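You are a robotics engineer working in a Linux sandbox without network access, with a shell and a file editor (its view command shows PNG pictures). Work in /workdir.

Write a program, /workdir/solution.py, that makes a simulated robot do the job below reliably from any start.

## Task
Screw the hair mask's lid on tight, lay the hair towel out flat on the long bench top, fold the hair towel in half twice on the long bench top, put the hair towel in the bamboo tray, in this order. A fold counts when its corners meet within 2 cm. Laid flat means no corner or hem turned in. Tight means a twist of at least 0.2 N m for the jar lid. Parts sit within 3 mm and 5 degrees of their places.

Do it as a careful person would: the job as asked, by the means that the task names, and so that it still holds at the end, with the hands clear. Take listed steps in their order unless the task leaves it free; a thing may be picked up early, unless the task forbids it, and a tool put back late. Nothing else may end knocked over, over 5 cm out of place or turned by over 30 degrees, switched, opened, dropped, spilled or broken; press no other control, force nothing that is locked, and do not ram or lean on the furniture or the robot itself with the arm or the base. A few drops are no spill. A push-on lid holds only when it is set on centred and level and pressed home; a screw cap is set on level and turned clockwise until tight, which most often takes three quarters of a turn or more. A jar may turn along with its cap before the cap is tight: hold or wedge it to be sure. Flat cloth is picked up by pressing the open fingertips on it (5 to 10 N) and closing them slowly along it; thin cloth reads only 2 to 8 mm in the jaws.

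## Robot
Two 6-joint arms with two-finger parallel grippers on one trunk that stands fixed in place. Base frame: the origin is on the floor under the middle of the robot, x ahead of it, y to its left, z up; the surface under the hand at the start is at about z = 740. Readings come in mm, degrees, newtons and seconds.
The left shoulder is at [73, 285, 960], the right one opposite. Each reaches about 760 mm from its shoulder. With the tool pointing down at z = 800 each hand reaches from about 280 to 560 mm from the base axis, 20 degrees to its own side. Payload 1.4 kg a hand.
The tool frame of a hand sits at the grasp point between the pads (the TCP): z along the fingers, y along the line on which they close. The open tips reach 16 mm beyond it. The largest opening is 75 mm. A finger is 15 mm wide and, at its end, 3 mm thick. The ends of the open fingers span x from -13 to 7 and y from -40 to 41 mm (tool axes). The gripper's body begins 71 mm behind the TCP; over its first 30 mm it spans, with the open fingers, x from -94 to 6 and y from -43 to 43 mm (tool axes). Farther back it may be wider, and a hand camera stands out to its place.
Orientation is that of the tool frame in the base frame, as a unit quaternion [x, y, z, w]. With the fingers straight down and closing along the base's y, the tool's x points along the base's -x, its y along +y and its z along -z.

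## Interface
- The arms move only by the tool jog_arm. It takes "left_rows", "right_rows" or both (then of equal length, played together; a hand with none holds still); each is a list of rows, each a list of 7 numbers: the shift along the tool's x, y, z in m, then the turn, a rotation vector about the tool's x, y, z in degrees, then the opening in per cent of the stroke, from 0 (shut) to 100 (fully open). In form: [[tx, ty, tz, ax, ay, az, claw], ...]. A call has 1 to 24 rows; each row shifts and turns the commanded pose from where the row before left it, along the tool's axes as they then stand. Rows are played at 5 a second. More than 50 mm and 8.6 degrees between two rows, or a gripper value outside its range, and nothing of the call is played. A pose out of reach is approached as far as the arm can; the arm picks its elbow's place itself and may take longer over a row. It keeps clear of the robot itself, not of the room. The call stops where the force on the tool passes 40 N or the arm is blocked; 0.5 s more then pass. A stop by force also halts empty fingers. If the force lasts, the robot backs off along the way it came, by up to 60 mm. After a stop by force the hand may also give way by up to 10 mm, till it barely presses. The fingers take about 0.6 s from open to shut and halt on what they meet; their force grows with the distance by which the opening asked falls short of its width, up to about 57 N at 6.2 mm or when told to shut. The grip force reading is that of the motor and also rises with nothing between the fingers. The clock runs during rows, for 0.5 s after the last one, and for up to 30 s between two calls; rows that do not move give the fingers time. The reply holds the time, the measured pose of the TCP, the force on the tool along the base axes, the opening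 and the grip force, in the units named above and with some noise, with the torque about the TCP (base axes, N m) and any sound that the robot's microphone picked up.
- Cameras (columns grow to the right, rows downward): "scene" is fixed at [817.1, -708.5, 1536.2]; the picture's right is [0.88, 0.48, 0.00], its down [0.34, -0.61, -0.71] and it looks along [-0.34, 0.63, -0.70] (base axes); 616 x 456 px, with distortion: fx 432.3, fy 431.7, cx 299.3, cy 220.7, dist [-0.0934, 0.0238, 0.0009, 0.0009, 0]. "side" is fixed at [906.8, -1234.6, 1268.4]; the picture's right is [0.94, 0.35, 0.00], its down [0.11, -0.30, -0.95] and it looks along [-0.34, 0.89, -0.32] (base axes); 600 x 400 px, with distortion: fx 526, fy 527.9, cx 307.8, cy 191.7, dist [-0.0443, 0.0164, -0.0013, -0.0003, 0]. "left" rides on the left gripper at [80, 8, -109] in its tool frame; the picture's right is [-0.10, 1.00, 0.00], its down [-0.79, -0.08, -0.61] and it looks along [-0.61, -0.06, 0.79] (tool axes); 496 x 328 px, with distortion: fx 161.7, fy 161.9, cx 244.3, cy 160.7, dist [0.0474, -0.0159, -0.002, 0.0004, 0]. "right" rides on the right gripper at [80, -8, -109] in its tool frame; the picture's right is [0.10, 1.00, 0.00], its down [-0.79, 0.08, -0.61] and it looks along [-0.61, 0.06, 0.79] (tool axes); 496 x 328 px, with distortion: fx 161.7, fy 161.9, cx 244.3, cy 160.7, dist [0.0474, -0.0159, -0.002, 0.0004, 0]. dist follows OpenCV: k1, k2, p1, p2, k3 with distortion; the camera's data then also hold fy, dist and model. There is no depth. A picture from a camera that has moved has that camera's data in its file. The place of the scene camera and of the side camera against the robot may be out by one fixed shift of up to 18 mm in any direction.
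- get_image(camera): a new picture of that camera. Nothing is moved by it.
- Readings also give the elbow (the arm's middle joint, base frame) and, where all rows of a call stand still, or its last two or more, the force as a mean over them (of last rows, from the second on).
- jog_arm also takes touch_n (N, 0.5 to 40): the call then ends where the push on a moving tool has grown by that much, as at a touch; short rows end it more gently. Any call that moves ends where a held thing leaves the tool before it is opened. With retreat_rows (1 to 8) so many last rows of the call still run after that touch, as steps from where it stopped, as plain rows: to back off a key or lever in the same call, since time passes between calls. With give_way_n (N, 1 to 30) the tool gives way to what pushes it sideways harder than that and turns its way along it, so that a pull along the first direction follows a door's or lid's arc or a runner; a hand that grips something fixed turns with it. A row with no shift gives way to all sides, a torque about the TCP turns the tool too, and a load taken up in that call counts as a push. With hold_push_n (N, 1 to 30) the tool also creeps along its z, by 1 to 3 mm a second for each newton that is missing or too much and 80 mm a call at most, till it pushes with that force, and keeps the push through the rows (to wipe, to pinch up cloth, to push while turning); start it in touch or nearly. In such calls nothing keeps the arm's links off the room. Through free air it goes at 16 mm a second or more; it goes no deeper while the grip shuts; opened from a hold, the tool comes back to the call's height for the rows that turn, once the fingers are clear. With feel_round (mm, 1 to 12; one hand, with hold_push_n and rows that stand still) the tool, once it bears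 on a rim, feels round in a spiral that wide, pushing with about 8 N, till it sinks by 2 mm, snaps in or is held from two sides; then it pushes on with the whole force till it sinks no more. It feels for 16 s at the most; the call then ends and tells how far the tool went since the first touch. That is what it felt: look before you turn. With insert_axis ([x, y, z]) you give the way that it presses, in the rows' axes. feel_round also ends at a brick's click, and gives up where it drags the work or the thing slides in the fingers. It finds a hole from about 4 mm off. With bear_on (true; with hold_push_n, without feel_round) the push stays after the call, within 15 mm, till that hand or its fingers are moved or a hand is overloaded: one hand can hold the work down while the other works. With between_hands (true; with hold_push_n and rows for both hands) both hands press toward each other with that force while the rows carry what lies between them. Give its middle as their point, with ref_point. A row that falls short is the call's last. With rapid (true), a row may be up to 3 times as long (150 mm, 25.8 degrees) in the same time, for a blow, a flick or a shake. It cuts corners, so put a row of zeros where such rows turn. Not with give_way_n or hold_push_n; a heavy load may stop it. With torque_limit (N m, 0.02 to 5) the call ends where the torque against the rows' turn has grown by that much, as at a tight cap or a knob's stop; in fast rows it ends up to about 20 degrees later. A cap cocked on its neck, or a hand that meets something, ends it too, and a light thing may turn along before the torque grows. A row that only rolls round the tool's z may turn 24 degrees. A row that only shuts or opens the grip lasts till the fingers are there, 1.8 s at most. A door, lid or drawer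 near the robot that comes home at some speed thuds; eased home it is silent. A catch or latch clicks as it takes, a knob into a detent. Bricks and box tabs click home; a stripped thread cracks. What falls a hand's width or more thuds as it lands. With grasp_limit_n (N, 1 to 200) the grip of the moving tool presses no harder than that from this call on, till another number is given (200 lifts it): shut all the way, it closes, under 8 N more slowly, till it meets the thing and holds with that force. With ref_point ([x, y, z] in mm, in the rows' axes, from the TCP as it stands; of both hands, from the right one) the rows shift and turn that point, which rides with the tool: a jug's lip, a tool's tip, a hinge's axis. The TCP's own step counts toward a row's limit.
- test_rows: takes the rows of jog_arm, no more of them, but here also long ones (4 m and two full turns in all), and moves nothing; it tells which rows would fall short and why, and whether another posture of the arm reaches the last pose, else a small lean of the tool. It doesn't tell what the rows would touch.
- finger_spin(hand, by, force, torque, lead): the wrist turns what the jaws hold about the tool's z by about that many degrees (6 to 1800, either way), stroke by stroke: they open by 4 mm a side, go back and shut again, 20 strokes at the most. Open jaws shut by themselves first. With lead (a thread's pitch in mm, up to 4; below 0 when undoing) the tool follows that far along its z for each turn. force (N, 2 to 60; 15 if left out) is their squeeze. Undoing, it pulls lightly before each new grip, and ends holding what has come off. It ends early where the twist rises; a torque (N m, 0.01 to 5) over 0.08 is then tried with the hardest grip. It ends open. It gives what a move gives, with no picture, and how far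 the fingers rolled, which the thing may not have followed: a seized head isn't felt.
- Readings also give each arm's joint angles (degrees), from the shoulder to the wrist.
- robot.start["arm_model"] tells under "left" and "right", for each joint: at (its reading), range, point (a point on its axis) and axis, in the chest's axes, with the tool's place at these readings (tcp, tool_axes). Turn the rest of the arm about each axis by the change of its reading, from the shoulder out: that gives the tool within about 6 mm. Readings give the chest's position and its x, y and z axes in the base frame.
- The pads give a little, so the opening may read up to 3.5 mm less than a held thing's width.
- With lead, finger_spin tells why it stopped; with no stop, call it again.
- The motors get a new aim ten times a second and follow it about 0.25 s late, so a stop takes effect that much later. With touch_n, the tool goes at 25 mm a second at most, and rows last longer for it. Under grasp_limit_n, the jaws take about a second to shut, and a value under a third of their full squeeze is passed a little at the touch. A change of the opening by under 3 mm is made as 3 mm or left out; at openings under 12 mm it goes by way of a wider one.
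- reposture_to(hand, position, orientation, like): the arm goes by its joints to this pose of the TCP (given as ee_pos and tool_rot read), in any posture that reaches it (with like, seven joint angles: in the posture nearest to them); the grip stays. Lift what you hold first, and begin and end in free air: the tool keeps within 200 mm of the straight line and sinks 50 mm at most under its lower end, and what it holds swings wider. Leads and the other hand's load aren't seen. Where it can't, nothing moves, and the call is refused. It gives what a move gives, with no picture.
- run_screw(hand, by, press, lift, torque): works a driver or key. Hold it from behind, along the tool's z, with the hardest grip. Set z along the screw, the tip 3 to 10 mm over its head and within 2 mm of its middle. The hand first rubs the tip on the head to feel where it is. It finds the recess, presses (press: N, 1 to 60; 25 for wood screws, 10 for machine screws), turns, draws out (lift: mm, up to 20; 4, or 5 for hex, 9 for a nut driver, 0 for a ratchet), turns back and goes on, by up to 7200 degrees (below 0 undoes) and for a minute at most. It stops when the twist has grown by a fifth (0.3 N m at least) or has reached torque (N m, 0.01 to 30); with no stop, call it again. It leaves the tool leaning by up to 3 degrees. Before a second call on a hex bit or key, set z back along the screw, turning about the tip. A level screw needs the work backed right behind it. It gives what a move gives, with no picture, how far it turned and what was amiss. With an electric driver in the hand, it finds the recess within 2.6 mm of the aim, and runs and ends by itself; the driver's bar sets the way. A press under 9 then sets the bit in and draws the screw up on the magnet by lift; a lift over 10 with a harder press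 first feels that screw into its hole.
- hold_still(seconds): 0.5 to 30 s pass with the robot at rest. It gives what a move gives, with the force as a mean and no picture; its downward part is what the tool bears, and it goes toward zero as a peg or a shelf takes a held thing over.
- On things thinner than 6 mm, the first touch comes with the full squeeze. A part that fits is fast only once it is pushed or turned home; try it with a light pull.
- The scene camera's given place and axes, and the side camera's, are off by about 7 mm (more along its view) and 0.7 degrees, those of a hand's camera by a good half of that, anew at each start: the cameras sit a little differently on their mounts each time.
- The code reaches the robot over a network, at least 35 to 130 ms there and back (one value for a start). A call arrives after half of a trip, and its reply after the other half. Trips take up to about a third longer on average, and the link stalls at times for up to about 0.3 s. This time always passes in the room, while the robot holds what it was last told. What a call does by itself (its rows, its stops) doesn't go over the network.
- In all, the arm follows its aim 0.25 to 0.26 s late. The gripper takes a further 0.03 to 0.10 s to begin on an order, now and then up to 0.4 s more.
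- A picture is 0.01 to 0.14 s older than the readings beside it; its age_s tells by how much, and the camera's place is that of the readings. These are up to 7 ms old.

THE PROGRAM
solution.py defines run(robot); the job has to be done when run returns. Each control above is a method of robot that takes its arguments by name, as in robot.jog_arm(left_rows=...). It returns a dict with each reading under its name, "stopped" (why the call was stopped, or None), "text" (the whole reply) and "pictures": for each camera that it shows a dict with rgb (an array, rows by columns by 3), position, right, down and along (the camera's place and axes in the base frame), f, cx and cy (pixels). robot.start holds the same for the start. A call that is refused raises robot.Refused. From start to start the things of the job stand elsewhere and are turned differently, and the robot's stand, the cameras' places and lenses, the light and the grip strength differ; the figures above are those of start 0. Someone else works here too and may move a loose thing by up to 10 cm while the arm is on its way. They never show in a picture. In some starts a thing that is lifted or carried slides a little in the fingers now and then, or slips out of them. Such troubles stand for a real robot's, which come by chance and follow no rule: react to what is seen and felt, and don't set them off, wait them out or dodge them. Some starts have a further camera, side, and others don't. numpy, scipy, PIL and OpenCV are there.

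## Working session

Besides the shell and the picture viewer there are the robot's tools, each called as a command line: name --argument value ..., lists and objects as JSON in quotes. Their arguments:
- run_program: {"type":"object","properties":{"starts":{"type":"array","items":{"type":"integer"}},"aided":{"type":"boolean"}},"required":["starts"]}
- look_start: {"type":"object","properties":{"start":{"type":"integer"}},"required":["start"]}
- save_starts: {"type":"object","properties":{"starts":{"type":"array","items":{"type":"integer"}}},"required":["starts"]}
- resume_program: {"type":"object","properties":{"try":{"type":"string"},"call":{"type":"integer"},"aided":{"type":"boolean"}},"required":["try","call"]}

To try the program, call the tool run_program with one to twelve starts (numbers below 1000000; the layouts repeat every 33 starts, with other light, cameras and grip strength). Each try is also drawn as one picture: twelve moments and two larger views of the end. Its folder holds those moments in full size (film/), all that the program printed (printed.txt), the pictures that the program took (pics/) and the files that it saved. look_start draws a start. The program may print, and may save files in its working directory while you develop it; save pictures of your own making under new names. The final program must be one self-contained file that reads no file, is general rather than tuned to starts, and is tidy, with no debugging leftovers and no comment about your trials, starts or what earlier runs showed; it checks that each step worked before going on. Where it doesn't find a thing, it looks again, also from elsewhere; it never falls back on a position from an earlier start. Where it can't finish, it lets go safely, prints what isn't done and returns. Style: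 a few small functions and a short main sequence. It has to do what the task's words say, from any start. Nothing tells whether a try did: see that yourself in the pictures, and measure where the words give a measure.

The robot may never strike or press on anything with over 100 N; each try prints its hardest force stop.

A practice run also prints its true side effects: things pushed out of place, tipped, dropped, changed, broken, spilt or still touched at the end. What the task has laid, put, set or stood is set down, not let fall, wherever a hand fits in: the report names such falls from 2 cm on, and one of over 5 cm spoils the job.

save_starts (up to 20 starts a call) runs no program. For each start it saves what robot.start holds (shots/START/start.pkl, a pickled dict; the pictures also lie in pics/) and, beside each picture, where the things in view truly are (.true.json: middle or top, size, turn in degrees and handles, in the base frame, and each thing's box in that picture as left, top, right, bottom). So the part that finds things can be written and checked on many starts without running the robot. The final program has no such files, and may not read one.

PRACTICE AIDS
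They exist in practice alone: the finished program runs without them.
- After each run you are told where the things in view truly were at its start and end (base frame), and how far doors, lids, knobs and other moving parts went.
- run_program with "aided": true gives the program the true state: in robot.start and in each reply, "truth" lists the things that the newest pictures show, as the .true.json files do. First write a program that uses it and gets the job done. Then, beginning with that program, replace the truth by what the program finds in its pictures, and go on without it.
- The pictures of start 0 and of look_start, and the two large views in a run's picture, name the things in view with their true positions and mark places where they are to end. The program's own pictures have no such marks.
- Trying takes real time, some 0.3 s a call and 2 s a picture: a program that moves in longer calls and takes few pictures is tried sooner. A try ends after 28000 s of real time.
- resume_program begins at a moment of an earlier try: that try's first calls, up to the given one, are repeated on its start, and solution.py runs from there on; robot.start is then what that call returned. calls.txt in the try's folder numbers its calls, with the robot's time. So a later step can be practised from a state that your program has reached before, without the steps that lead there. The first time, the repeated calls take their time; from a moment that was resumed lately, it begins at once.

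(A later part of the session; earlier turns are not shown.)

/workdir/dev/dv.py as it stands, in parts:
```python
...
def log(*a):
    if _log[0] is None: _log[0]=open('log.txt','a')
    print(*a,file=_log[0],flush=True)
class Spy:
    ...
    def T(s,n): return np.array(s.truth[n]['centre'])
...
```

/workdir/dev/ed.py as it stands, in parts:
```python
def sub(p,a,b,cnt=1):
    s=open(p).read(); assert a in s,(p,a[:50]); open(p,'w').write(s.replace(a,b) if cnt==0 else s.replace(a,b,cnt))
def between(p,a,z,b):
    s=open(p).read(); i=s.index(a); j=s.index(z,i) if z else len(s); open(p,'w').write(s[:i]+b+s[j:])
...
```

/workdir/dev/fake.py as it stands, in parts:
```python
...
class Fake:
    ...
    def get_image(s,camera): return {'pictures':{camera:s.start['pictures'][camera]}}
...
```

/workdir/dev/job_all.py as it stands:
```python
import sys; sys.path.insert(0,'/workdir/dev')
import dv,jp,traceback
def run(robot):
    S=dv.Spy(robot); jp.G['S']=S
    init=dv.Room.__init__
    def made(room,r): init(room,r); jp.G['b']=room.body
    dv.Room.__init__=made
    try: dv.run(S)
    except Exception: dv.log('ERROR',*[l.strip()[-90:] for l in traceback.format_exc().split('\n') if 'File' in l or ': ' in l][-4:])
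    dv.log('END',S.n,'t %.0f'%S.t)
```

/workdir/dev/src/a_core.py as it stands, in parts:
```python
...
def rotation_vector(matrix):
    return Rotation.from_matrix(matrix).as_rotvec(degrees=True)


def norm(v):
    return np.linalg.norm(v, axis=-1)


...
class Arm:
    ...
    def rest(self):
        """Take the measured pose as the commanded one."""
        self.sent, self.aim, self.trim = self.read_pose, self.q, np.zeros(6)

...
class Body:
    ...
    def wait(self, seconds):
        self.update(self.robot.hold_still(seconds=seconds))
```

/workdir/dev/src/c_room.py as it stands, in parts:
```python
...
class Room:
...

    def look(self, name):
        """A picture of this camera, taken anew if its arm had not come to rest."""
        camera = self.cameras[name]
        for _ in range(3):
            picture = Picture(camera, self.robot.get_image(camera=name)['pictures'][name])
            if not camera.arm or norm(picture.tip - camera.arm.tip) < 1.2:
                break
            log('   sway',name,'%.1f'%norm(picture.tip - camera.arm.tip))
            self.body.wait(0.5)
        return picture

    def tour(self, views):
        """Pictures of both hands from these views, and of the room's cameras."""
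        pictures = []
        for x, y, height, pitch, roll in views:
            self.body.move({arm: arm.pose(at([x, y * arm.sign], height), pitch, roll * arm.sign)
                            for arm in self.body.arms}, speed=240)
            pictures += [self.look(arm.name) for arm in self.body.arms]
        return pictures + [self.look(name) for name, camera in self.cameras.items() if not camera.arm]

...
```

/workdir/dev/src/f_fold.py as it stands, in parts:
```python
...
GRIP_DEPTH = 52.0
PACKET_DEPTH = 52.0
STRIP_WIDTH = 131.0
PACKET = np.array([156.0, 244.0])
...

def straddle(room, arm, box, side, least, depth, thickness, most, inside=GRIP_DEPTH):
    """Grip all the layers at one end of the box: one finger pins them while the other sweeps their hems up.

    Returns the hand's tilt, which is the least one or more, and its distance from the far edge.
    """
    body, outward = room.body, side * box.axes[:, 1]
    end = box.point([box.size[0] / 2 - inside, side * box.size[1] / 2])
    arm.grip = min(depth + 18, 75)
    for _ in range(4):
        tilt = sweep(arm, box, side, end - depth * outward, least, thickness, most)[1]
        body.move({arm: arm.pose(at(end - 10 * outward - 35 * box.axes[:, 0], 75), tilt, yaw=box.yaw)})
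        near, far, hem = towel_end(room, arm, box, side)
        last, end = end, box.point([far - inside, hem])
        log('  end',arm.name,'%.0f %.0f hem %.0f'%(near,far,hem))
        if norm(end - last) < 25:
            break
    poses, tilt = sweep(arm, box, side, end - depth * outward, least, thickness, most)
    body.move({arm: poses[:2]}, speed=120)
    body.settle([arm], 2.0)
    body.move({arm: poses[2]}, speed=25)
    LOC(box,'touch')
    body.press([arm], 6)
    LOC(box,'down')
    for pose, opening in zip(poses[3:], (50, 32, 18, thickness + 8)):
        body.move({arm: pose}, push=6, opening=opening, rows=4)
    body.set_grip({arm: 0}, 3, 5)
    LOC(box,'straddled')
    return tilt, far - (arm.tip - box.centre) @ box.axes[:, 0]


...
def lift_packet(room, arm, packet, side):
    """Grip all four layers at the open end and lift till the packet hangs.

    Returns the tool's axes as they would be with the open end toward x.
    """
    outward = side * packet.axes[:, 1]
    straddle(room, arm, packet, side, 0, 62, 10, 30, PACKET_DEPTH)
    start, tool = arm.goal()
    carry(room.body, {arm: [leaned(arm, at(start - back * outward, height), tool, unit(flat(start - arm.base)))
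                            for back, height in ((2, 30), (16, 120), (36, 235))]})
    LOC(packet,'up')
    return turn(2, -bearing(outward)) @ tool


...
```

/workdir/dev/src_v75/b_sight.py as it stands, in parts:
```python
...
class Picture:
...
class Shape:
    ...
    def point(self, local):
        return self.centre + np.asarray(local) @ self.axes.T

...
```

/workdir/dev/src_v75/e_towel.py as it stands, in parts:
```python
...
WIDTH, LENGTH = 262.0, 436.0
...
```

```bash
cd /workdir; cat dev/src/b_sight.py
```

```text
# ------------------------------------------------------------------- cameras

class Camera:
    """A camera, fixed in the room or riding on an arm, with the error found in its mount."""

    def __init__(self, name, data, arm=None):
        self.name, self.arm, self.error = name, arm, np.zeros(6)
        self.place, self.axes = given_pose(data)
        if arm:
            tcp, tool = arm.read_pose
            self.place, self.axes = tool.T @ (self.place - tcp) - TIP, tool.T @ self.axes

    def adapt(self, pictures, bench):
        """Learn how warm and how bright the bench top looks to this camera."""
        points = grid(bench.centre, 800, 12).reshape(-1, 3)
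        points = points[bench.outside(points) < 0]
        seen = np.concatenate([p.colours(p.pixels(points)) for p in pictures if p.camera is self])
        seen = seen[warmth(seen) > 0.05]
        self.wood, self.light = np.median(warmth(seen)), np.percentile(seen.sum(-1), 70)


def given_pose(data):
    return np.array(data['position']), np.array([data['right'], data['down'], data['along']]).T


def warmth(rgb):
    """Above 0 for wood, about 0 for grey, well below 0 for the towel."""
    return (rgb[..., 0] - rgb[..., 2]) / (rgb.sum(-1) + 15)


# Corners of the parts of a hand that its own camera sees, in tool axes from the fingertips.
FINGER = np.array([[9, -1, 2], [9, 5, 2], [12, 25, -62], [12, 25, -95], [-35, -1, -85]])
PALM = np.array([[12, y, z] for y in (-44, 44) for z in (-79, -120)])


class Picture:
    def __init__(self, camera, data):
        self.camera = camera
        self.rgb = cv2.GaussianBlur(np.asarray(data['rgb'], np.float32), (0, 0), 0.6)
        self.focal = np.array([data['f'], data.get('fy', data['f'])])
        self.middle = np.array([data['cx'], data['cy']])
        self.dist = np.array(data.get('dist', np.zeros(5)), float)
        if camera.arm:
            place, axes = given_pose(data)
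            tool = axes @ camera.axes.T
            self.read_tip = place - tool @ camera.place
            self.q = inverse(camera.arm.base, self.read_tip, tool)
        self.locate()
        self.hand = np.zeros(self.rgb.shape[:2], np.uint8)
        if camera.arm:
            finger = FINGER + [0, camera.arm.gap / 2, 0]
            for part in finger, finger * [1, -1, 1], PALM:
                outline = self.pixels(self.tip + part @ self.tool.T).round().astype(np.int32)
                cv2.fillConvexPoly(self.hand, cv2.convexHull(outline), 1)

    def locate(self):
        camera, arm = self.camera, self.camera.arm
        self.tip, self.tool = chain(arm.base, self.q + arm.offset)[2:] if arm else (0, np.eye(3))
        self.place = self.tip + self.tool @ (camera.place + camera.error[:3])
        self.axes = self.tool @ camera.axes @ rotation(camera.error[3:])

    def distorted(self, xy):
        k1, k2, p1, p2 = self.dist[:4]
        square = (xy ** 2).sum(-1, keepdims=True)
        return (xy * (1 + k1 * square + k2 * square ** 2) + [p2, p1] * (square + 2 * xy ** 2)
                + 2 * np.array([p1, p2]) * xy.prod(-1, keepdims=True))

    def pixels(self, points):
        """Where points show; those out of view come far outside the picture."""
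        local = (points - self.place) @ self.axes
        xy = local[..., :2] / np.maximum(local[..., 2:], 0.1 * norm(local)[..., None])
        inside = norm(xy)[..., None] < 1.85
        return np.where(inside, self.distorted(xy) * self.focal, -1e4) + self.middle

    def local_rays(self, pixels):
        xy = seen = (pixels - self.middle) / self.focal
        for _ in range(6):
            xy = xy + seen - self.distorted(xy)
        return unit(np.concatenate([xy, np.ones_like(xy[..., :1])], -1))

    def rays(self, pixels):
        return self.local_rays(pixels) @ self.axes.T

    def colours(self, pixels):
        """The colours at these pixels, NaN outside the picture."""
        rows, columns = pixels[..., 1], pixels[..., 0]
        return np.stack([map_coordinates(plane, [rows, columns], order=1, cval=np.nan)
                         for plane in self.rgb.transpose(2, 0, 1)], -1)

    def tint(self, rgb):
        """Warmth beyond that of the bench top; NaN where the dark robot is in the way."""
        tint, light = warmth(rgb) - self.camera.wood, rgb.sum(-1) / self.camera.light
        hidden = (light < 0.15) | ((light < 0.5) & (abs(tint - GREY_TINT) < 0.065))
        return np.where(hidden, np.nan, tint)

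    def tints(self, points):
        pixels = self.pixels(points)
        hidden = map_coordinates(self.hand, [pixels[..., 1], pixels[..., 0]], order=0)
        return np.where(hidden, np.nan, self.tint(self.colours(pixels)))

    def sharpness(self, points):
        """Pixels for each square millimetre of a level surface at these points."""
        way = self.place - points
        return self.focal[0] ** 2 * abs(way[..., 2]) / norm(way) ** 3

    def edges(self, pixels, normal, feature, reach):
        """Near each pixel, where the feature falls most steeply along the normal, and how far."""
        steps = np.arange(-reach - 1.5, reach + 1.6, 0.5)
        line = pixels[:, None] + steps[:, None] * normal[:, None]
        along = normal[:, None, ::-1] * [1, -1]
        profile = feature(sum(self.colours(line + k * along) for k in (-1, 0, 1)) / 3)
        fall = np.nan_to_num(profile[:, :-4] - profile[:, 4:])
        best = fall[:, 1:-1].argmax(1)
        before, peak, after = (fall[np.arange(len(best)), best + k] for k in range(3))
        shift = steps[best + 3] + (after - before) / np.maximum(8 * peak - 4 * (before + after), 1e-9)
        clear = (np.maximum(before, after) <= peak) & (np.minimum(before, after) > 0)
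        return pixels + shift[:, None] * normal, np.where(clear, peak, 0)

    def normals(self, points, outward):
        """In the picture, the outward direction of a level edge through each point."""
        pixels = self.pixels(points)
        normal = unit(self.pixels(points + np.cross(UP, outward)) - pixels)[:, ::-1] * [1, -1]
        return normal * np.sign((normal * (self.pixels(points + outward) - pixels)).sum(1))[:, None]


# ------------------------------------------------------------ finding things

BENCH_SIZE, TRAY_SIZE, BOARD_SIZE = (810.0, 1400.0), (330.0, 220.0), (170.0, 80.0)
TRAY_HEIGHT, BOARD_HEIGHT = 30.0, 8.0
GREY_TINT, TRAY_TINT, TOWEL_TINT = -0.115, 0.08, -0.29


def grid(centre, half, step, height=0.0):
    """Points of a square on a level; the first index runs along x and the second along y."""
    steps = np.arange(-(half // step), half // step + 1) * step
    return at(centre, height) + np.stack(np.meshgrid(steps, steps, [0], indexing='ij'), -1)[:, :, 0]


class Shape:
    """A level rectangle whose first side runs along its yaw; with a radius it grows round."""

    def __init__(self, centre, yaw=0.0, size=(0, 0), height=0.0, radius=0.0):
        self.centre, self.yaw, self.size = at(centre, height), yaw, np.array(size, float)
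        self.height, self.radius, self.axes = height, radius, turn(2, yaw)[:, :2]

    def point(self, local):
        return self.centre + np.asarray(local) @ self.axes.T

    def outside(self, points):
        """How far points lie outside it; below 0 inside."""
        beyond = abs((points - self.centre) @ self.axes) - self.size / 2
        return norm(np.maximum(beyond, 0)) + np.minimum(beyond.max(-1), 0) - self.radius

    def outline(self, count):
        """So many points along each side, and the outward direction at each."""
        shares = np.linspace(-1, 1, count + 2)[1:-1, None]
        sides = np.array([[1, 0], [0, 1], [-1, 0], [0, -1]])
        points = np.concatenate([side + shares * side[::-1] for side in sides]) * self.size / 2
        return self.point(points), np.repeat(sides, count, 0) @ self.axes.T


def blend(pictures, points, vote, doubt=0.03):
    """The pictures' votes for these points, weighed by sharpness; 0 where none sees them."""
    votes = np.array([vote(picture, points) for picture in pictures])
    weights = np.array([p.sharpness(points) for p in pictures]) * ~np.isnan(votes)
    return (np.nansum(votes * weights, 0) / (weights.sum(0) + doubt)).astype(np.float32)


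def match(votes, points, band, size=(0, 0), radius=0.0, allowed=True):
    """The shape with the most votes just inside its outline and the fewest just outside."""
    step, height = points[1, 0, 0] - points[0, 0, 0], points[0, 0, 2] - BENCH_Z
    around = grid([0, 0], norm(np.array(size)) / 2 + radius + band, step)
    best = -np.inf, None
    for yaw in range(-90, 90, 2) if size[0] else [0]:
        outside = Shape([0, 0], yaw, size, radius=radius).outside(around)
        inner, outer = (np.clip(k * outside / step, 0, 1) * (abs(outside) < band) for k in (-1, 1))
        kernel = (inner / inner.sum() - outer / outer.sum()).astype(np.float32)
        score = cv2.filter2D(votes, -1, kernel, borderType=cv2.BORDER_CONSTANT) * allowed
        if score.max() > best[0]:
            best = score.max(), Shape(points.reshape(-1, 3)[score.argmax()], yaw, size, height, radius)
    return best


def like(tint):
    """A vote that is 1 for this tint, and -1 for the bench top and for what is far from both."""
    return lambda picture, points: np.clip(1.4 - 3 * abs(picture.tints(points) / tint - 1), -1, 1)


def find_bench(pictures):
    def wooden(picture, points):
        seen = picture.colours(picture.pixels(points))
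        return np.where(seen.sum(-1) > 150, np.clip(warmth(seen) / 0.05 - 1.3, -1, 1), np.nan)

    points = grid([400, 100], 1600, 16)
    return match(blend(pictures, points, wooden, 0.003), points, 80, BENCH_SIZE)[1]


def find_tray(pictures, bench):
    points = grid(bench.centre, 780, 5, 0.6 * TRAY_HEIGHT)
    votes = blend(pictures, points, like(TRAY_TINT))
    score, rough = match(votes, points, 30, TRAY_SIZE, allowed=bench.outside(points) < -80)
    return measure_tray(pictures, rough) if score > 0.5 else None


def measure_tray(pictures, rough):
    """The tray by its outline in the hands' pictures, or None if that is not near the rough place."""
    def moved(x):
        return Shape(rough.centre[:2] + x[:2], rough.yaw + x[2], TRAY_SIZE, TRAY_HEIGHT)

    def misfit(x):
        points = moved(x).outline(25)[0]
        return np.concatenate([x / 30] + [((picture.pixels(points - drop) - pixels) * normal).sum(1)[good]
                                          for picture, drop, pixels, normal, good in found])

    x = np.zeros(3)
    for reach in (14, 8, 4):
        (points, outward), found = moved(x).outline(25), []
        for picture in (picture for picture in pictures if picture.camera.arm):
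            drop = (((picture.place - points) * outward).sum(1) > 0)[:, None] * TRAY_HEIGHT * UP
            normal = picture.normals(points - drop, outward)
            pixels, fall = picture.edges(picture.pixels(points - drop), normal, picture.tint, reach)
            inner, outer = (picture.tint(picture.colours(pixels + k * normal)) for k in (-2.5, 2.5))
            good = (fall > 0.015) & (inner > TRAY_TINT / 2) & (abs(outer) < TRAY_TINT / 2)
            found.append((picture, drop, pixels, normal, good))
        x = least_squares(misfit, x, loss='soft_l1').x
    seen = sum(good.reshape(4, -1).sum(1) for *_, good in found)
    return moved(x) if min(seen[0] + seen[2], seen[1] + seen[3]) >= 10 else None


def find_board(pictures, bench, tray):
    """The board has the bench's colour, but it is paler and has sharp edges."""
    def paler(picture, points):
        seen = picture.colours(picture.pixels(points))
        wood = (abs(picture.tint(seen)) < 0.04).astype(np.float32)
        light = np.log(np.nan_to_num(seen.sum(-1)) + 1) * wood
        around = cv2.blur(light, (9, 9)) / (cv2.blur(wood, (9, 9)) + 1e-6)
        return np.where(wood > 0, np.clip((light - around) / 0.07, -1, 1), np.nan)

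    points = grid([350, 0], 720, 3, BOARD_HEIGHT)
    votes = blend([picture for picture in pictures if picture.camera.arm], points, paler)
    votes *= (bench.outside(points) < -15) & (tray.outside(points) > 30)
    score, board = match(votes, points, 9, BOARD_SIZE)
    return board if score > 0.4 else None


class Round:
    """A round thing: its tint and the rings (radius, height) that make its outline."""

    def __init__(self, name, tint, width, rings):
        self.name, self.tint, self.width, self.rings = name, tint, width, rings
        self.top_radius, self.height = rings[0]

    def search(self, pictures, near, half, allowed):
        """Its rough place within a square, or None."""
        points = grid(near, half, 3, self.height + 2)
        votes = blend(pictures, points, like(self.tint))
        score, shape = match(votes, points, 12, radius=self.top_radius, allowed=allowed(points))
        return at(shape.centre, 0) if score > 0.6 else None

    def measure(self, picture, foot):
        """The middle of its foot by its outline in one picture, or None."""
        circle = np.array([heading(angle) for angle in range(0, 360, 5)])
        normal, sign = circle[::2, :2], np.sign(self.tint)
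        rings = np.concatenate([radius * circle + height * UP for radius, height in self.rings])
        for reach in (9, 5, 3):
            outline = rings[(picture.pixels(foot + rings) @ normal.T).argmax(0)]
            pixels, fall = picture.edges(picture.pixels(foot + outline), normal,
                                         lambda rgb: sign * picture.tint(rgb), reach)
            inner = picture.tint(picture.colours(pixels - 2.5 * normal))
            outer = picture.tint(picture.colours(pixels + 2.5 * normal))
            good = (fall > 0.015) & (abs(inner / self.tint - 1) < 0.6) & (abs(outer) < 0.045)
            if good.sum() < 14:
                return None

            def misfit(shift):
                seen = picture.pixels(foot + flat(shift) + outline)
                return ((seen - pixels) * normal).sum(1)[good]

            foot = foot + flat(least_squares(misfit, [0, 0], loss='soft_l1').x)
        return foot


JAR = Round('jar', -0.07, 56, [(25, 56), (28, 44), (28, 40)])
LID = Round('lid', 0.12, 58, [(29, 14), (29, 0)])
CLOSED = Round('closed jar', 0.12, 58, [(29, 61), (29, 47)])


# --------------------------------------------------------------- calibration

# How far the joints (degrees), a camera's mount (mm, degrees) and the fingertips (mm) may be out.
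ARM_DOUBT = np.array([1.5, 2.0, 2.0, 3.0, 3.0, 3.0, 2.5, 2.5, 2.5, 0.3, 0.3, 0.3])
TIP_DOUBT = 4.0
PLAY = 0.35


def bench_edges(picture, bench, reach):
    """Rays (camera axes) to the edges of the bench top, with each one's place on the outline."""
    points, outward = bench.outline(70)
    normal = picture.normals(points, outward)
    pixels, fall = picture.edges(picture.pixels(points), normal, warmth, reach)
    inner, outer = (picture.colours(pixels + k * normal) for k in (-3, 3))
    good = ((fall > 0.02) & (warmth(inner) > 0.07) & (warmth(outer) < 0.6 * warmth(inner))
            & (warmth(outer) > -0.1) & (outer.sum(-1) > 0.5 * inner.sum(-1))
            & (((points - picture.place) * outward).sum(1) > 0))
    return np.flatnonzero(good), picture.local_rays(pixels[good])


def edge_misfit(picture, points, outward, rays, slack):
    """How far the rays miss the edges, less what the play in the joints explains."""
    planes = unit(np.cross(points - picture.place, np.cross(UP, outward))) @ picture.axes
    miss = (planes * rays).sum(1) * picture.focal[0]
    weight = 1 / np.sqrt(1 + abs(miss) / slack)
    lever = np.cross(rays, planes) * weight[:, None] * picture.focal[0] * np.radians(PLAY)
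    play = np.linalg.solve(lever.T @ lever + np.eye(3), lever.T @ (weight * miss))
    return np.r_[weight * miss - lever @ play, play, (picture.tip - picture.read_tip) / TIP_DOUBT]


def calibrate(pictures, rough):
    """Fit the bench, the joints' offsets and the hand cameras' mounts to the bench's edges."""
    cameras = list(dict.fromkeys(picture.camera for picture in pictures))

    def assume(x):
        for camera, errors in zip(cameras, x[3:].reshape(-1, 12) * ARM_DOUBT):
            camera.arm.offset, camera.error = errors[:6], errors[6:]
        for picture in pictures:
            picture.locate()
        return Shape(rough.centre[:2] + 10 * x[:2], rough.yaw + x[2], BENCH_SIZE)

    def misfit(x):
        points, outward = assume(x).outline(70)
        return np.concatenate([x[3:], x[:3] / 5] + [
            edge_misfit(picture, points[index], outward[index], rays, reach / 4)
            for picture, (index, rays) in zip(pictures, found)])

    x = np.zeros(3 + 12 * len(cameras))
    for reach in (24, 24, 14, 14, 7, 7, 4, 4, 4):
        bench = assume(x)
        found = [bench_edges(picture, bench, reach) for picture in pictures]
        misses = misfit(x)
        slopes = [(misfit(x + step) - misses) / 0.01 for step in 0.01 * np.eye(len(x))]
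        x = x - np.linalg.lstsq(np.transpose(slopes), misses, rcond=None)[0]
    return assume(x)
```

```bash
cd /workdir; cat dev/src/d_jar.py; cat dev/jp.py dev/dv.py dev/ed.py; cat solution.py
```

```text
# ------------------------------------------------------------------- the jar

HOVER = 95.0
GRIP_HEIGHTS = {JAR: 16.0, LID: 2.5, CLOSED: 49.0}
CARRY = 28.0
SEATED = 50.5
LID_GRIP = 51.0
HOLD_HEIGHT = 170.0
TIGHT = 0.55


def holds(arm, thing):
    return -3 < arm.gap - thing.width < 2


def round_grasp(room, arm, thing):
    """The tool's axes and the fingertips' height that suit a round thing where it stands."""
    foot, choices = room.places[thing], []
    for turned in range(-100, 101, 10):
        yaw = bearing(foot - arm.base) + turned
        fingers = Shape(foot, yaw).point([[[x, side * y] for x in (-8, 12) for y in (28, 44)] for side in (-1, 1)])
        under = BOARD_HEIGHT * (room.board.outside(fingers).min(1) < 3)
        height = max(under.max() + 2, room.support(foot, thing.width / 2) * (thing is not LID) + GRIP_HEIGHTS[thing])
        try:
            tool = arm.pose(at(foot, height), yaw=yaw, lift=70)[1]
        except Trouble:
            continue
        cost = (abs(turned) / 30 + tilt_of(tool) + max(0, 20 - room.clearance(fingers, thing).min())
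                + (thing is LID) * (2 * np.ptp(under) + under.max()))
        choices.append((cost, tool, height))
    for _, tool, height in sorted(choices, key=lambda choice: choice[0]):
        if foot[0] > 340 or all(room.body.allows(arm, at(foot - [6, 0, 0], up), tool) for up in (height, 50, HOVER)):
            return tool, height
    raise Trouble('the %s is out of reach' % thing.name)


def sight(room, picture, thing):
    """Where the picture shows the thing, near its last place, or None."""
    rough = thing.search([picture], room.places[thing], 140, room.is_open)
    return None if rough is None else thing.measure(picture, at(rough, room.support(rough, thing.width / 2)))


def hover(room, arm, thing):
    """Follow the thing till it shows right under the hand. Returns its place."""
    for _ in range(8):
        tool = round_grasp(room, arm, thing)[0]
        arm.grip = 75
        room.body.move({arm: arm.pose(at(room.places[thing], HOVER), tilt_of(tool), yaw=yaw_of(tool))})
        seen = sight(room, room.look(arm.name), thing)
        log('seen',thing.name,seen,ERR(thing,seen),'tilt %.0f'%tilt_of(tool))
        if seen is None:
            room.take_stock(room.tour(VIEWS), list(room.places))
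            continue
        moved, room.places[thing] = norm(flat(seen - room.places[thing])), seen
        if moved <= 4:
            return seen
    raise Trouble('the %s cannot be made out from above' % thing.name)


def pick_up(room, arm, thing):
    """Grip the thing and lift it a little.

    The arm's load is then the thing, with the height of the fingertips over its foot.
    """
    body = room.body
    for _ in range(4):
        foot = hover(room, arm, thing)
        tool, height = round_grasp(room, arm, thing)
        if body.move({arm: [(at(foot, height + 70), tool), (at(foot, height), tool)]}, speed=120):
            body.settle([arm])
            body.set_grip({arm: 0}, 5)
            REL('gripped',arm,thing)
            body.move({arm: (at(foot, height + CARRY), tool)}, speed=100)
            if holds(arm, thing):
                arm.load = thing, height - (foot[2] - BENCH_Z)
                return
            body.move({arm: (at(foot, height), tool)})
        body.set_grip({arm: 75}, 3)
        body.move({arm: (at(foot, height + 70), tool)})
    raise Trouble('the %s could not be picked up' % thing.name)


def upright(arm, point, height, roll=0):
    return at(point, height), arm.posed(at(point, height), 0, 0, roll)


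def carried(arm, point, height):
    """The pose over the point that faces outward and keeps what is held as level as it is."""
    return arm.pose(at(point, height), tilt_of(arm.goal()[1]))


def let_go(body, arm, point, height):
    """Lower what is held till it rests, and open the fingers."""
    body.move({arm: (at(point, height - 1), None)}, speed=60)
    body.press([arm], 2)
    body.set_grip({arm: 75}, 4)
    arm.load = None


def set_down(room, arm, spot):
    """Carry the load low over the bench and stand it on the spot. False if it was lost on the way."""
    thing, height = arm.load
    start, end = (flat(point - arm.base) for point in (arm.tip, spot))
    between = arm.base + unit(start + end) * (norm(start) + norm(end)) / 2
    room.body.move({arm: [carried(arm, point, height + CARRY) for point in (between, spot)]},
                   speed=150, smooth=True)
    kept = holds(arm, thing)
    if kept:
        let_go(room.body, arm, spot, height)
    room.places[thing], arm.load = spot, None
    REL('set',arm,thing)
    room.body.move({arm: upright(arm, spot, HOVER + 20 * (thing is CLOSED))})
    return kept


def bring(room, arm, thing, spot):
    """Move a round thing to the spot; it may be in the hand already."""
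    for _ in range(3):
        if not arm.load:
            pick_up(room, arm, thing)
        if set_down(room, arm, spot):
            return
    raise Trouble('the %s keeps slipping out of the hand' % thing.name)


def lay_lid_on(room, arm):
    """Steer the held lid by the hand's camera, lay it on the jar and let go. Returns the hand's place."""
    body, aim, height = room.body, room.places[JAR], arm.load[1]
    body.move({arm: (arm.goal()[0] + (HOVER - CARRY) * UP, None)})
    for _ in range(8):
        beyond = 45 * unit(flat(aim - arm.base))
        body.move({arm: carried(arm, aim + beyond, HOVER + height)}, speed=150)
        body.settle([arm], 1.0)
        picture = room.look(arm.name)
        jar, lid = sight(room, picture, JAR), LID.measure(picture, arm.tip - height * UP)
        log('lay: jar',jar,ERR(JAR,jar),'lid',None if lid is None else lid-arm.tip,ERR(LID,lid))
        if not holds(arm, LID):
            raise Trouble('the lid slipped out of the hand')
        if jar is None:
            raise Trouble('the jar is not where it was set down')
        room.places[JAR] = jar
        miss = flat(jar + beyond - (arm.tip if lid is None else lid))
        aim = aim + miss
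        if norm(miss) < 2.5:
            break
    body.move({arm: [carried(arm, aim, HOVER + height), carried(arm, aim, JAR.height + 8 + height)]}, speed=100)
    body.settle([arm], 1.0)
    LJ('over',arm)
    let_go(body, arm, aim, SEATED + height)
    LJ('laid',arm)
    return aim


def align(body, arm, place):
    """Close the jaws on jar and lid together from several sides, till the lid drops onto the neck."""
    for roll in 0, 90, 45, 0:
        body.move({arm: upright(arm, place, 32, roll)}, speed=80)
        body.settle([arm])
        body.set_grip({arm: 50}, 6)
        body.set_grip({arm: 75}, 3)
        LJ('clamp',arm)


def grip_lid(body, arm, place, height, roll):
    """Go round the lid with open jaws and grip it anew. True if the lid is between them."""
    body.set_grip({arm: 75}, 3)
    body.move({arm: upright(arm, place, height, roll)}, speed=80)
    body.settle([arm])
    body.set_grip({arm: 0}, 4)
    LJ('regrip',arm,(body.left.gap,body.left.tip))
    return holds(arm, LID)


def thread_on(body, arm, place):
    """Turn the lid back till it lies level on the neck, then onto the thread. True if it is held."""
    if not grip_lid(body, arm, place, LID_GRIP + 1, 0):
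        return False
    LJ('grip',arm)
    body.press([arm], 12)
    body.move({arm: upright(arm, place, LID_GRIP + 1, 95)}, push=5)
    for height, roll in (LID_GRIP, 95), (LID_GRIP - 1, 10):
        body.press([arm], 12)
        body.move({arm: upright(arm, place, LID_GRIP, -100)}, push=12)
        body.press([arm], 0)
        LJ('turned',arm)
        if not grip_lid(body, arm, place, height, roll):
            return False
    return True


def meeting_place(room, holder, turner):
    """Where one hand can hold the jar from the side while the other turns the lid from above."""
    def leeway(point):
        poses = {holder: (point, holder.posed(point, 90)), turner: upright(turner, point, HOLD_HEIGHT + 38)}
        return min(-25 - room.bench.outside(point),
                   *(arm.leeway(inverse(arm.base, *pose)) for arm, pose in poses.items()))

    wish = at([370, -150], HOLD_HEIGHT)
    points = grid(wish, 100, 10, HOLD_HEIGHT).reshape(-1, 3)
    return max(points, key=lambda point: min(leeway(point), 5) - norm(point - wish) / 40)


def twist_home(body, turner, holder):
    """Turn the lid in strokes till the twist shows that it is tight. True if it got so."""
    place, apart = turner.goal()[0], turner.tip - holder.tip - 1.5 * UP
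    for _ in range(8):
        height = place[2] - BENCH_Z
        free = body.move({turner: upright(turner, place, height, -90)}, spin=20, torque_limit=0.3)
        LJ('stroke %s'%free,turner,body.left.torque*10)
        roll, tight = turner.q[5], False
        while not (free or tight) and roll > -108:
            roll -= 3
            body.move({turner: upright(turner, place, height, roll)}, spin=10)
            LJ('more %.0f'%roll,turner,body.left.torque*10)
            tight = abs(turner.torque[2]) > TIGHT
        body.move({turner: upright(turner, place, height, turner.q[5] + 2 * tight)})
        if tight:
            return True
        body.set_grip({turner: 75}, 3)
        body.settle([holder])
        place = holder.tip + apart
        if not any(grip_lid(body, turner, place, place[2] - BENCH_Z - lower, 10) for lower in (0, 5, 10)):
            raise Trouble('the lid cannot be gripped again')
    return False


def tighten(room, turner, spot):
    """Lift the jar by its lid, hold it with the other hand and turn the lid tight.

    Returns False if the lid came up alone; it is still in the hand then.
    """
    body, holder = room.body, room.body.other(turner)
    point = meeting_place(room, holder, turner)
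    level = holder.pose(point, 90)[1]
    before = holder.pose(point - 80 * level[:, 2], 90)
    waiting = holder.pose(at([point[0] - 10, point[1] + 270 * holder.sign], 200), 60)
    body.move({holder: holder.pose(at([390, 300 * holder.sign], 220), 45)})
    turner.load = CLOSED, GRIP_HEIGHTS[CLOSED]
    body.move({turner: [upright(turner, spot, 80, 10), upright(turner, point, HOLD_HEIGHT + 36, 10)],
               holder: [waiting, before]}, speed=150)
    body.settle([turner])
    LJ('up',turner)
    if not holds(turner, LID):
        raise Trouble('the lid slipped out of the hand')
    body.move({holder: (point + 8 * level[:, 2], level)}, speed=100)
    body.settle([holder])
    body.set_grip({holder: 0}, 5)
    held = holder.gap > 45
    log('holder',holder.gap,holder.tip-holder.goal()[0])
    tight = held and twist_home(body, turner, holder)
    body.set_grip({holder: 75}, 3)
    body.move({holder: [before, waiting]})
    body.move({holder: parked(holder), turner: upright(turner, spot, HOVER)})
    if not held:
        turner.load = LID, GRIP_HEIGHTS[LID]
    elif not tight:
        raise Trouble('the lid does not get tight')
    return tight


def fetch_lid(room, arm):
    """Stand the jar on a free spot and pick up the lid, from the bare bench so that it is held level."""
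    bring(room, arm, JAR, room.free_spot(arm, [380, -130], JAR, 100, 300))
    pick_up(room, arm, LID)
    if room.board.outside(room.places[LID]) < LID.width / 2 + 5:
        arm.load = LID, arm.load[1] + 2
        bring(room, arm, LID, room.free_spot(arm, room.places[LID], LID, 95))
        pick_up(room, arm, LID)


def close_jar(room, again):
    """Lay the lid on the jar, unless it is there from an earlier go, and screw it tight. The jar stays in the hand."""
    body, arm = room.body, room.body.right
    if again:
        room.take_stock(room.tour(VIEWS), [JAR, LID], [CLOSED])
    body.move({body.left: parked(body.left), arm: arm.pose(at([400, -300], 170))})
    if LID in room.places:
        fetch_lid(room, arm)
    for _ in range(3):
        place = at(lay_lid_on(room, arm) if arm.load else hover(room, arm, CLOSED), 0)
        room.places = {JAR: place}
        align(body, arm, place)
        if not thread_on(body, arm, place):
            raise Trouble('the lid fell off the jar')
        if tighten(room, arm, place):
            room.places = {CLOSED: place}
            return
    raise Trouble('the lid does not take to the thread')


def stow_jar(room, again):
    """Stand the closed jar where the towel will not touch it."""
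    arm = room.body.right
    if again:
        room.take_stock(room.tour(VIEWS), [CLOSED])
    bring(room, arm, CLOSED, room.free_spot(arm, [180, -600], CLOSED, 55))
from dv import *
import dv
N={JAR:'hair mask jar',LID:'jar lid',CLOSED:'hair mask jar'}
G={}
def ERR(t,s): return None if s is None or s is False else (s-G['S'].T(N[t]))[:2]
def REL(tag,a,t):
    S=G['S']; T=S.truth[N[t]]; log(tag,t.name,'gap',a.gap,'obj-tip',S.T(N[t])-a.tip,'tilt',T['tilt'],'tip',a.tip-[0,0,740],'miss',a.tip-a.goal()[0])
dv.ERR=ERR; dv.REL=REL
def LJ(tag,a,more=''):
    S=G['S']; j,l=S.truth['hair mask jar'],S.truth['jar lid']
    log(tag,'[%d]'%S.n,'lid-jar',S.T('jar lid')-S.T('hair mask jar'),'tilts',l['tilt'],j['tilt'],'yaws',l['yaw'],j['yaw'],'jar-tip',(j['centre']-a.tip)[:2],'tip',a.tip-[0,0,740],'roll %.1f'%a.q[5],'Tz %.2f'%a.torque[2],'gap',a.gap,more)
dv.LJ=LJ
def NEAR(p):
    C=G['S'].C(); i=norm((C-p)[:,:2]).argmin(); return 'corner %d off %s z %.0f'%(i,(C[i]-p)[:2],C[i,2]-740)
def TW(tag): G['S'].tw(tag)
dv.NEAR=NEAR; dv.TW=TW
dv.G=G
def LOC(box,tag):
    S=G['S']; L=np.c_[(S.C()-box.centre)@box.axes,S.C()[:,2]-740]
    log('   ',tag,'[%d]'%S.n,' '.join('(%d,%d,%d)'%tuple(c.round()) for c in L),'top',S.truth['hair towel']['top_z']-740,'tips',*[np.r_[(a.tip-box.centre)@box.axes,a.tip[2]-740,a.gap].round() for a in G['b'].arms if a.tip[2]<940 or a.grip==0])
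def PAIRS(box):
    C=G['S'].C()[:,:2]; D=norm(C[:,None]-C[None]); log('    PAIRS 01 %.0f 23 %.0f | 03 %.0f 12 %.0f | all %.0f'%(D[0,1],D[2,3],D[0,3],D[1,2],D.max()),'open',G['S'].truth['hair towel']['lies_open'])
def PIC(a): G['S'].get_image(camera=a.name)
def TRAYERR(t):
    T=G['S'].truth.get('bamboo tray')
    return None if t is None or T is None else np.r_[(t.centre-T['centre'])[:2],wrap(t.yaw-T['yaw'],90)]
dv.LOC,dv.PAIRS,dv.PIC,dv.TRAYERR=LOC,PAIRS,PIC,TRAYERR
"""development harness: loads src pieces, logs to a file, keeps truth"""
import glob,os,sys,time,pickle
for _f in sorted(glob.glob('/workdir/dev/src/*.py')):
    exec(compile(open(_f).read(),_f,'exec'))
np.set_printoptions(precision=1,suppress=True,linewidth=220)
def startno(): return int(os.getcwd().split('start')[-1].split('_')[0])
_log=[None]
def log(*a):
    if _log[0] is None: _log[0]=open('log.txt','a')
    print(*a,file=_log[0],flush=True)
class Spy:
    def __init__(s,robot):
        s.r=robot; s.start=robot.start; s.Refused=robot.Refused; s.truth={}; s.n=0; s.last=0; s.t=0; s.note(robot.start); s.t0=time.time()
    def note(s,r):
        if 'time_s' not in r and 'pictures' not in r: return r
        for t in r.get('truth') or []:
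            s.truth[t['name']]=t
            if t['name'] in('bamboo tray','jar board'):
                was=s.__dict__.setdefault('was',{}).setdefault(t['name'],t['centre'])
                if norm(np.array(was)-t['centre'])>2.5: log('   MOVED',s.n,t['name'],np.array(t['centre'])-was); s.was[t['name']]=t['centre']
        s.t=r.get('time_s',s.t)
        if r.get('stopped'): log('   STOP',s.n,r['stopped'][:80])
        for line in (r.get('text') or '').split('\n'):
            m=re.search(r'(\w+) hand out of reach[^(]*\((.*?);',line)
            if m and (m.group(1),m.group(2)[6:])!=getattr(s,'last',0): log('   SHORT',s.n,*m.groups())
            if m: s.last=(m.group(1),m.group(2)[6:])
        for k in r:
            if 'sound' in k or 'short' in k or 'heard' in k: log('   NOTE',s.n,k,r[k])
        return r
    def __getattr__(s,k):
        def f(**a):
            s.n+=1; return s.note(getattr(s.r,k)(**a))
        return f
    def T(s,n): return np.array(s.truth[n]['centre'])
    def C(s): return np.array(s.truth['hair towel']['own_corners'])
    def tw(s,tag=''):
        t=s.truth['hair towel']; log('%s [%d t%.0f r%.0f]'%(tag,s.n,s.t,time.time()-s.t0),'towel',' '.join('(%d,%d,%d)'%(c[0],c[1],c[2]-740) for c in t['own_corners']),t['lies_open'],'top',t['top_z']-740)
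def sub(p,a,b,cnt=1):
    s=open(p).read(); assert a in s,(p,a[:50]); open(p,'w').write(s.replace(a,b) if cnt==0 else s.replace(a,b,cnt))
def between(p,a,z,b):
    s=open(p).read(); i=s.index(a); j=s.index(z,i) if z else len(s); open(p,'w').write(s[:i]+b+s[j:])
A,B,C,D,E,F,G=['/workdir/dev/src/'+n for n in('a_core.py','b_sight.py','c_room.py','d_jar.py','e_towel.py','f_fold.py','g_main.py')]
import sys; sys.path.insert(0,'/workdir/dev')
from tw import *
OLD=dv.LAYING; MID=(-124,235),(-124,187),(-69,160),(-4,95),(26,55),(36,45),(68,34),(88,34),(88,110)
VAR={0:(68,OLD),1:(52,MID),2:(68,MID),3:(38,OLD)}
@guard
def run(S,room,b):
    G['b']=b; room.places={CLOSED:np.array([250,-560,740.])}; room.slack=30
    V=(runno()-76)//2; dv.PACKET_DEPTH,dv.LAYING=VAR[V]
    a=b.left; a.grip=75; pic(S,'left','right'); C=S.C(); c=np.array(S.truth['hair towel']['centre'])
    box=Shape(c,bearing(C.mean(0)-c)-62,(131,218))
    b.move({b.right:parked(b.right),a:view(a,box.centre,200)})
    box=outline(room,[room.look(a.name)],box)[0]; state(S,box,'V%d start'%V)
    box=square_up(room,box,1); state(S,box,'V%d bench'%V)
    try: put_in_tray(room,box,1)
    except Trouble as e: log('## trouble',e)
    state(S,outline(room,[room.look(a.name)],Shape(room.tray.centre,room.tray.yaw-90+180*(np.cos(np.radians(room.tray.yaw))<0),(131,218)))[0],'V%d tray'%V)
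```

```bash
cd /workdir; cat runs/076*/log.txt | cut -c1-200 | grep -v sway; echo; grep sway runs/076*/log.txt | tr '\n' ' '; echo; cat runs/077*/log.txt | cut -c1-200 | grep -v sway;  grep sway runs/077*/log.txt | tr '\n' ' '; head -12 runs/076*/calls.txt | cut -c1-150; sed -n '333,345p' runs/076*/calls.txt | cut -c1-150
```

```text
## V0 start along [ 1. -8.  1.  6.] lat [ 5.  4. -5. -4.] z [ 8.  3. 20. 13.] | pairs 13 all 16
  end left -68 71 hem 121
    touch [26] (71,117,8) (69,108,3) (60,117,20) (62,122,13) top 36.0 tips [ 3. 96. 12. 75.]
    down [27] (70,117,8) (69,108,3) (59,118,20) (61,123,13) top 36.0 tips [ 2. 98.  5. 75.]
   STOP 30 stopped in row 6 (left hand): the held thing left the tool; the commanded pose i
    straddled [33] (64,88,8) (66,84,3) (58,99,50) (59,93,15) top 58.0 tips [ 4. 70. 10. 12.]
    up [34] (63,47,221) (64,42,214) (57,58,263) (57,52,228) top 269.0 tips [  2.  31. 225.  12.]
  bench way [ 0. 90.] [35, 30, 30, 30, 30, 30, 30, 30, 30]
    over [36] (58,71,18) (59,65,10) (52,84,59) (52,76,24) top 65.0 tips [ 1. 56. 20. 12.]
CHECK on the bench [144.3 231.6] dent 28 at [-6.5 -6.4] 0.1
    on the bench [45] (62,95,9) (64,92,3) (53,107,25) (58,104,15) top 37.0 tips [-11.  12. 197.  70.]
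    PAIRS 01 4 23 5 | 03 10 12 18 | all 18 open 0.26
## V0 bench along [-4. -8.  8.  4.] lat [ 3.  4. -6. -2.] z [ 9.  3. 25. 15.] | pairs 18 all 18
tray err [-4.7  6.7 -0.7] was [-0.8  4.5 -0.8]
  end left -67 84 hem 114
    touch [62] (68,110,4) (71,98,3) (60,113,16) (64,114,8) top 35.0 tips [16. 90.  7. 75.]
    down [63] (68,110,4) (71,98,3) (60,113,16) (64,114,8) top 35.0 tips [16. 91.  4. 75.]
    straddled [68] (69,77,3) (71,71,7) (61,81,27) (61,80,5) top 54.0 tips [17. 62.  9. 14.]
    up [69] (67,36,219) (70,30,223) (59,40,244) (59,39,222) top 269.0 tips [ 15.  21. 228.  14.]
tray err [-5.5  8.8 -2.2] was [-4.7  6.7 -0.7]
    over [82] (42,75,13) (48,70,15) (40,71,45) (35,81,21) top 63.0 tips [-2. 55. 23. 13.]
tray err [-3.5  7.9 -0.4] was [-5.5  8.8 -2.2]
CHECK in the tray [145.3 230.1] dent 21 at [-20.9  15.2] 6.2
    in the tray [91] (43,98,9) (47,87,8) (32,104,26) (37,104,16) top 44.0 tips [ -1.   2. 199.  70.]
    PAIRS 01 11 23 5 | 03 9 12 22 | all 22 open 0.24
## V0 tray along [ -1. -11.   6.   6.] lat [ 3.  6. -7. -2.] z [ 9.  8. 26. 16.] | pairs 22 all 22

   sway left 2.2    sway left 2.2    sway left 2.1    sway left 1.3    sway left 1.4    sway left 1.4    sway left 2.3    sway left 2.4    sway left 2.4    sway left 1.3    sway left 1.4    sway left 1.4    sway left 1.2    sway left 3.1    sway left 3.1    sway left 3.0    sway left 1.4    sway left 1.4    sway left 1.4    sway left 1.4    sway left 1.4    sway left 1.3 
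## V0 start along [ 1. -1.  8. -7.] lat [ 1.  4.  1. -6.] z [ 3.  8. 14. 22.] | pairs 16 all 16
  end left -64 70 hem 122
    touch [19] (61,121,3) (63,120,8) (61,128,14) (54,113,21) top 43.0 tips [ 3. 95. 11. 75.]
    down [20] (61,121,3) (63,120,8) (61,128,14) (54,113,21) top 43.0 tips [ 3. 95.  8. 75.]
   STOP 23 stopped in row 6 (left hand): the held thing left the tool; the commanded pose i
    straddled [26] (42,99,3) (51,92,3) (59,89,20) (47,100,55) top 55.0 tips [ 1. 69. 10. 12.]
    up [27] (43,52,202) (50,51,214) (59,50,234) (46,60,269) top 269.0 tips [ -0.  31. 226.  12.]
  bench way [-25.  90.] [35, 30, 30, 30, 30, 30, 30, 30, 30]
    over [31] (43,80,3) (48,74,8) (58,75,29) (44,87,64) top 64.0 tips [-1. 56. 19. 12.]
CHECK on the bench [149.6 222.4] dent 16 at [ 0.1 -9.7] 2.0
    on the bench [40] (45,96,3) (44,87,8) (59,93,20) (51,103,44) top 45.0 tips [-12.  14. 194.  70.]
    PAIRS 01 9 23 13 | 03 9 12 16 | all 17 open 0.26
## V0 bench along [ 1. -7. -2.  8.] lat [-5. -6.  9.  1.] z [ 3.  8. 20. 44.] | pairs 16 all 17
tray err [-7.6  2.4  0.5] was [-0.7 -1.2 -0. ]
  end left -73 93 hem 106
    touch [50] (49,103,3) (48,95,8) (63,98,19) (56,107,44) top 46.0 tips [24. 81.  9. 75.]
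    down [51] (49,103,3) (48,95,8) (63,98,19) (56,105,45) top 46.0 tips [24. 82.  6. 75.]
    straddled [56] (49,65,5) (42,70,20) (58,78,29) (47,89,68) top 68.0 tips [24. 55.  8. 15.]
    up [57] (48,22,222) (42,26,236) (57,36,246) (45,45,285) top 285.0 tips [ 24.  14. 227.  14.]
tray err [-13.7   1.2   0.8] was [-7.6  2.4  0.5]
    over [70] (19,66,21) (15,68,37) (32,74,48) (12,75,88) top 88.0 tips [-3. 57. 24. 14.]
tray err [-7.1  3.5  0.7] was [-13.7   1.2   0.8]
CHECK in the tray [149.3 221.5] dent 16 at [-24.   22.7] 12.3
    in the tray [74] (21,122,8) (27,125,13) (22,136,16) (16,122,26) top 38.0 tips [  1.   1. 199.  70.]
    PAIRS 01 7 23 15 | 03 5 12 12 | all 15 open 0.25
## trouble the towel hangs over the rim of the tray
## V0 tray along [-4. -2.  9. -3.] lat [-1.  5.  3. -6.] z [ 8. 13. 16. 26.] | pairs 15 all 15
   sway left 2.2    sway left 2.2    sway left 2.0    sway left 1.7    sway left 1.8    sway left 1.7    sway left 3.0    sway left 3.0    sway left 2.9 1 1.8 s jog_arm
2 1.9 s get_image
3 2.0 s get_image
4 3.2 s jog_arm
5 3.3 s get_image
6 3.4 s get_image
7 6.8 s jog_arm
8 6.9 s get_image
9 7.0 s get_image
10 12.4 s jog_arm
11 13.8 s jog_arm
12 13.9 s get_image
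333 505.8 s jog_arm
334 506.8 s hold_still
335 506.9 s get_image
336 507.0 s get_image
337 507.1 s get_image
338 507.2 s get_image
339 507.3 s get_image
340 510.9 s jog_arm
341 511.0 s get_image
342 512.1 s hold_still
343 512.1 s get_image
344 513.2 s hold_still
345 513.3 s get_image
```

```bash
cd /workdir; nproc; free -g | head -2; for d in runs/063*; do echo $d $(stat -c %y $d/calls.txt | cut -c12-19) $(wc -l < $d/calls.txt) $(ls -l --time-style=full-iso $d/pics | sed -n 2p | cut -c43-52); done; cat runs/076*/pics/*left.json | head -c 900
```

```text
2
               total        used        free      shared  buff/cache   available
Mem:               3           0           3           0           0           3
runs/063_start40 00:00:00 584 00:00:00.
runs/063_start41 00:00:00 948 00:00:00.
runs/063_start42 00:00:00 1430 00:00:00.
runs/063_start44 00:00:00 386 00:00:00.
runs/063_start45 00:00:00 262 00:00:00.
runs/063_start47 00:00:00 571 00:00:00.
{"position": [257.8, 395.2, 1026.3], "right": [-0.4086, 0.9127, -0.0063], "down": [0.3345, 0.1562, 0.9294], "along": [0.8493, 0.3775, -0.369], "f": 161.7, "cx": 244.3, "cy": 160.7, "fy": 161.9, "dist": [0.0474, -0.0159, -0.002, 0.0004, 0], "model": "radial", "age_s": 0.044}{"position": [257.8, 395.2, 1026.3], "right": [-0.4086, 0.9127, -0.0063], "down": [0.3345, 0.1562, 0.9294], "along": [0.8493, 0.3775, -0.369], "f": 161.7, "cx": 244.3, "cy": 160.7, "fy": 161.9, "dist": [0.0474, -0.0159, -0.002, 0.0004, 0], "model": "radial", "age_s": 0.024}{"position": [334.6, 51.7, 1040.0], "right": [0.6974, 0.7166, -0.0134], "down": [0.4038, -0.3774, 0.8334], "along": [0.5921, -0.5865, -0.5526], "f": 161.7, "cx": 244.3, "cy": 160.7, "fy": 161.9, "dist": [0.0474, -0.0159, -0.002, 0.0004, 0], "model": "radial", "age_s": 0.046}{"position":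 [334.6, 51.7, 1040.0], "right": [0.6974, 0.7166, -0.0134], "down
```

```bash
cd /workdir/dev; cat > _e.py <<'E'
from ed import *
sub(F,"PACKET_DEPTH = 52.0\n","")
sub(F,"def straddle(room, arm, box, side, least, depth, thickness, most, inside=GRIP_DEPTH):","def straddle(room, arm, box, side, least, depth, thickness, most, midway=False):")
sub(F,"""    Returns the hand's tilt, which is the least one or more, and its distance from the far edge.
""","""    The grip is near the corners, or midway across. Returns the hand's tilt and its distance from the far edge.
""")
sub(F,"    end = box.point([box.size[0] / 2 - inside, side * box.size[1] / 2])\n","    end = box.point([0 if midway else box.size[0] / 2 - GRIP_DEPTH, side * box.size[1] / 2])\n")
sub(F,"last, end = end, box.point([far - inside, hem])","last, end = end, box.point([near + WIDTH / 4 + 3 if midway else far - GRIP_DEPTH, hem])")
sub(F,"straddle(room, arm, packet, side, 0, 62, 10, 30, PACKET_DEPTH)","straddle(room, arm, packet, side, 0, 62, 10, 30, midway=True)")
between(C,"    def look(self, name):","    def tour(",'''    def look(self, name):
        """A picture of this camera, taken anew if its arm had not come to rest."""
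        camera = self.cameras[name]
        picture = Picture(camera, self.robot.get_image(camera=name)['pictures'][name])
        if camera.arm: log('   sway',name,(picture.tip - camera.arm.tip)@camera.arm.tool,rotation_vector(camera.arm.tool.T@picture.tool))
        if camera.arm and norm(picture.tip - camera.arm.tip) > 4:
            self.body.wait(0.6)
            picture = Picture(camera, self.robot.get_image(camera=name)['pictures'][name])
        return picture

''')
E
python _e.py; cd ..; cp dev/job_all.py solution.py
```

```text
(no output)
```

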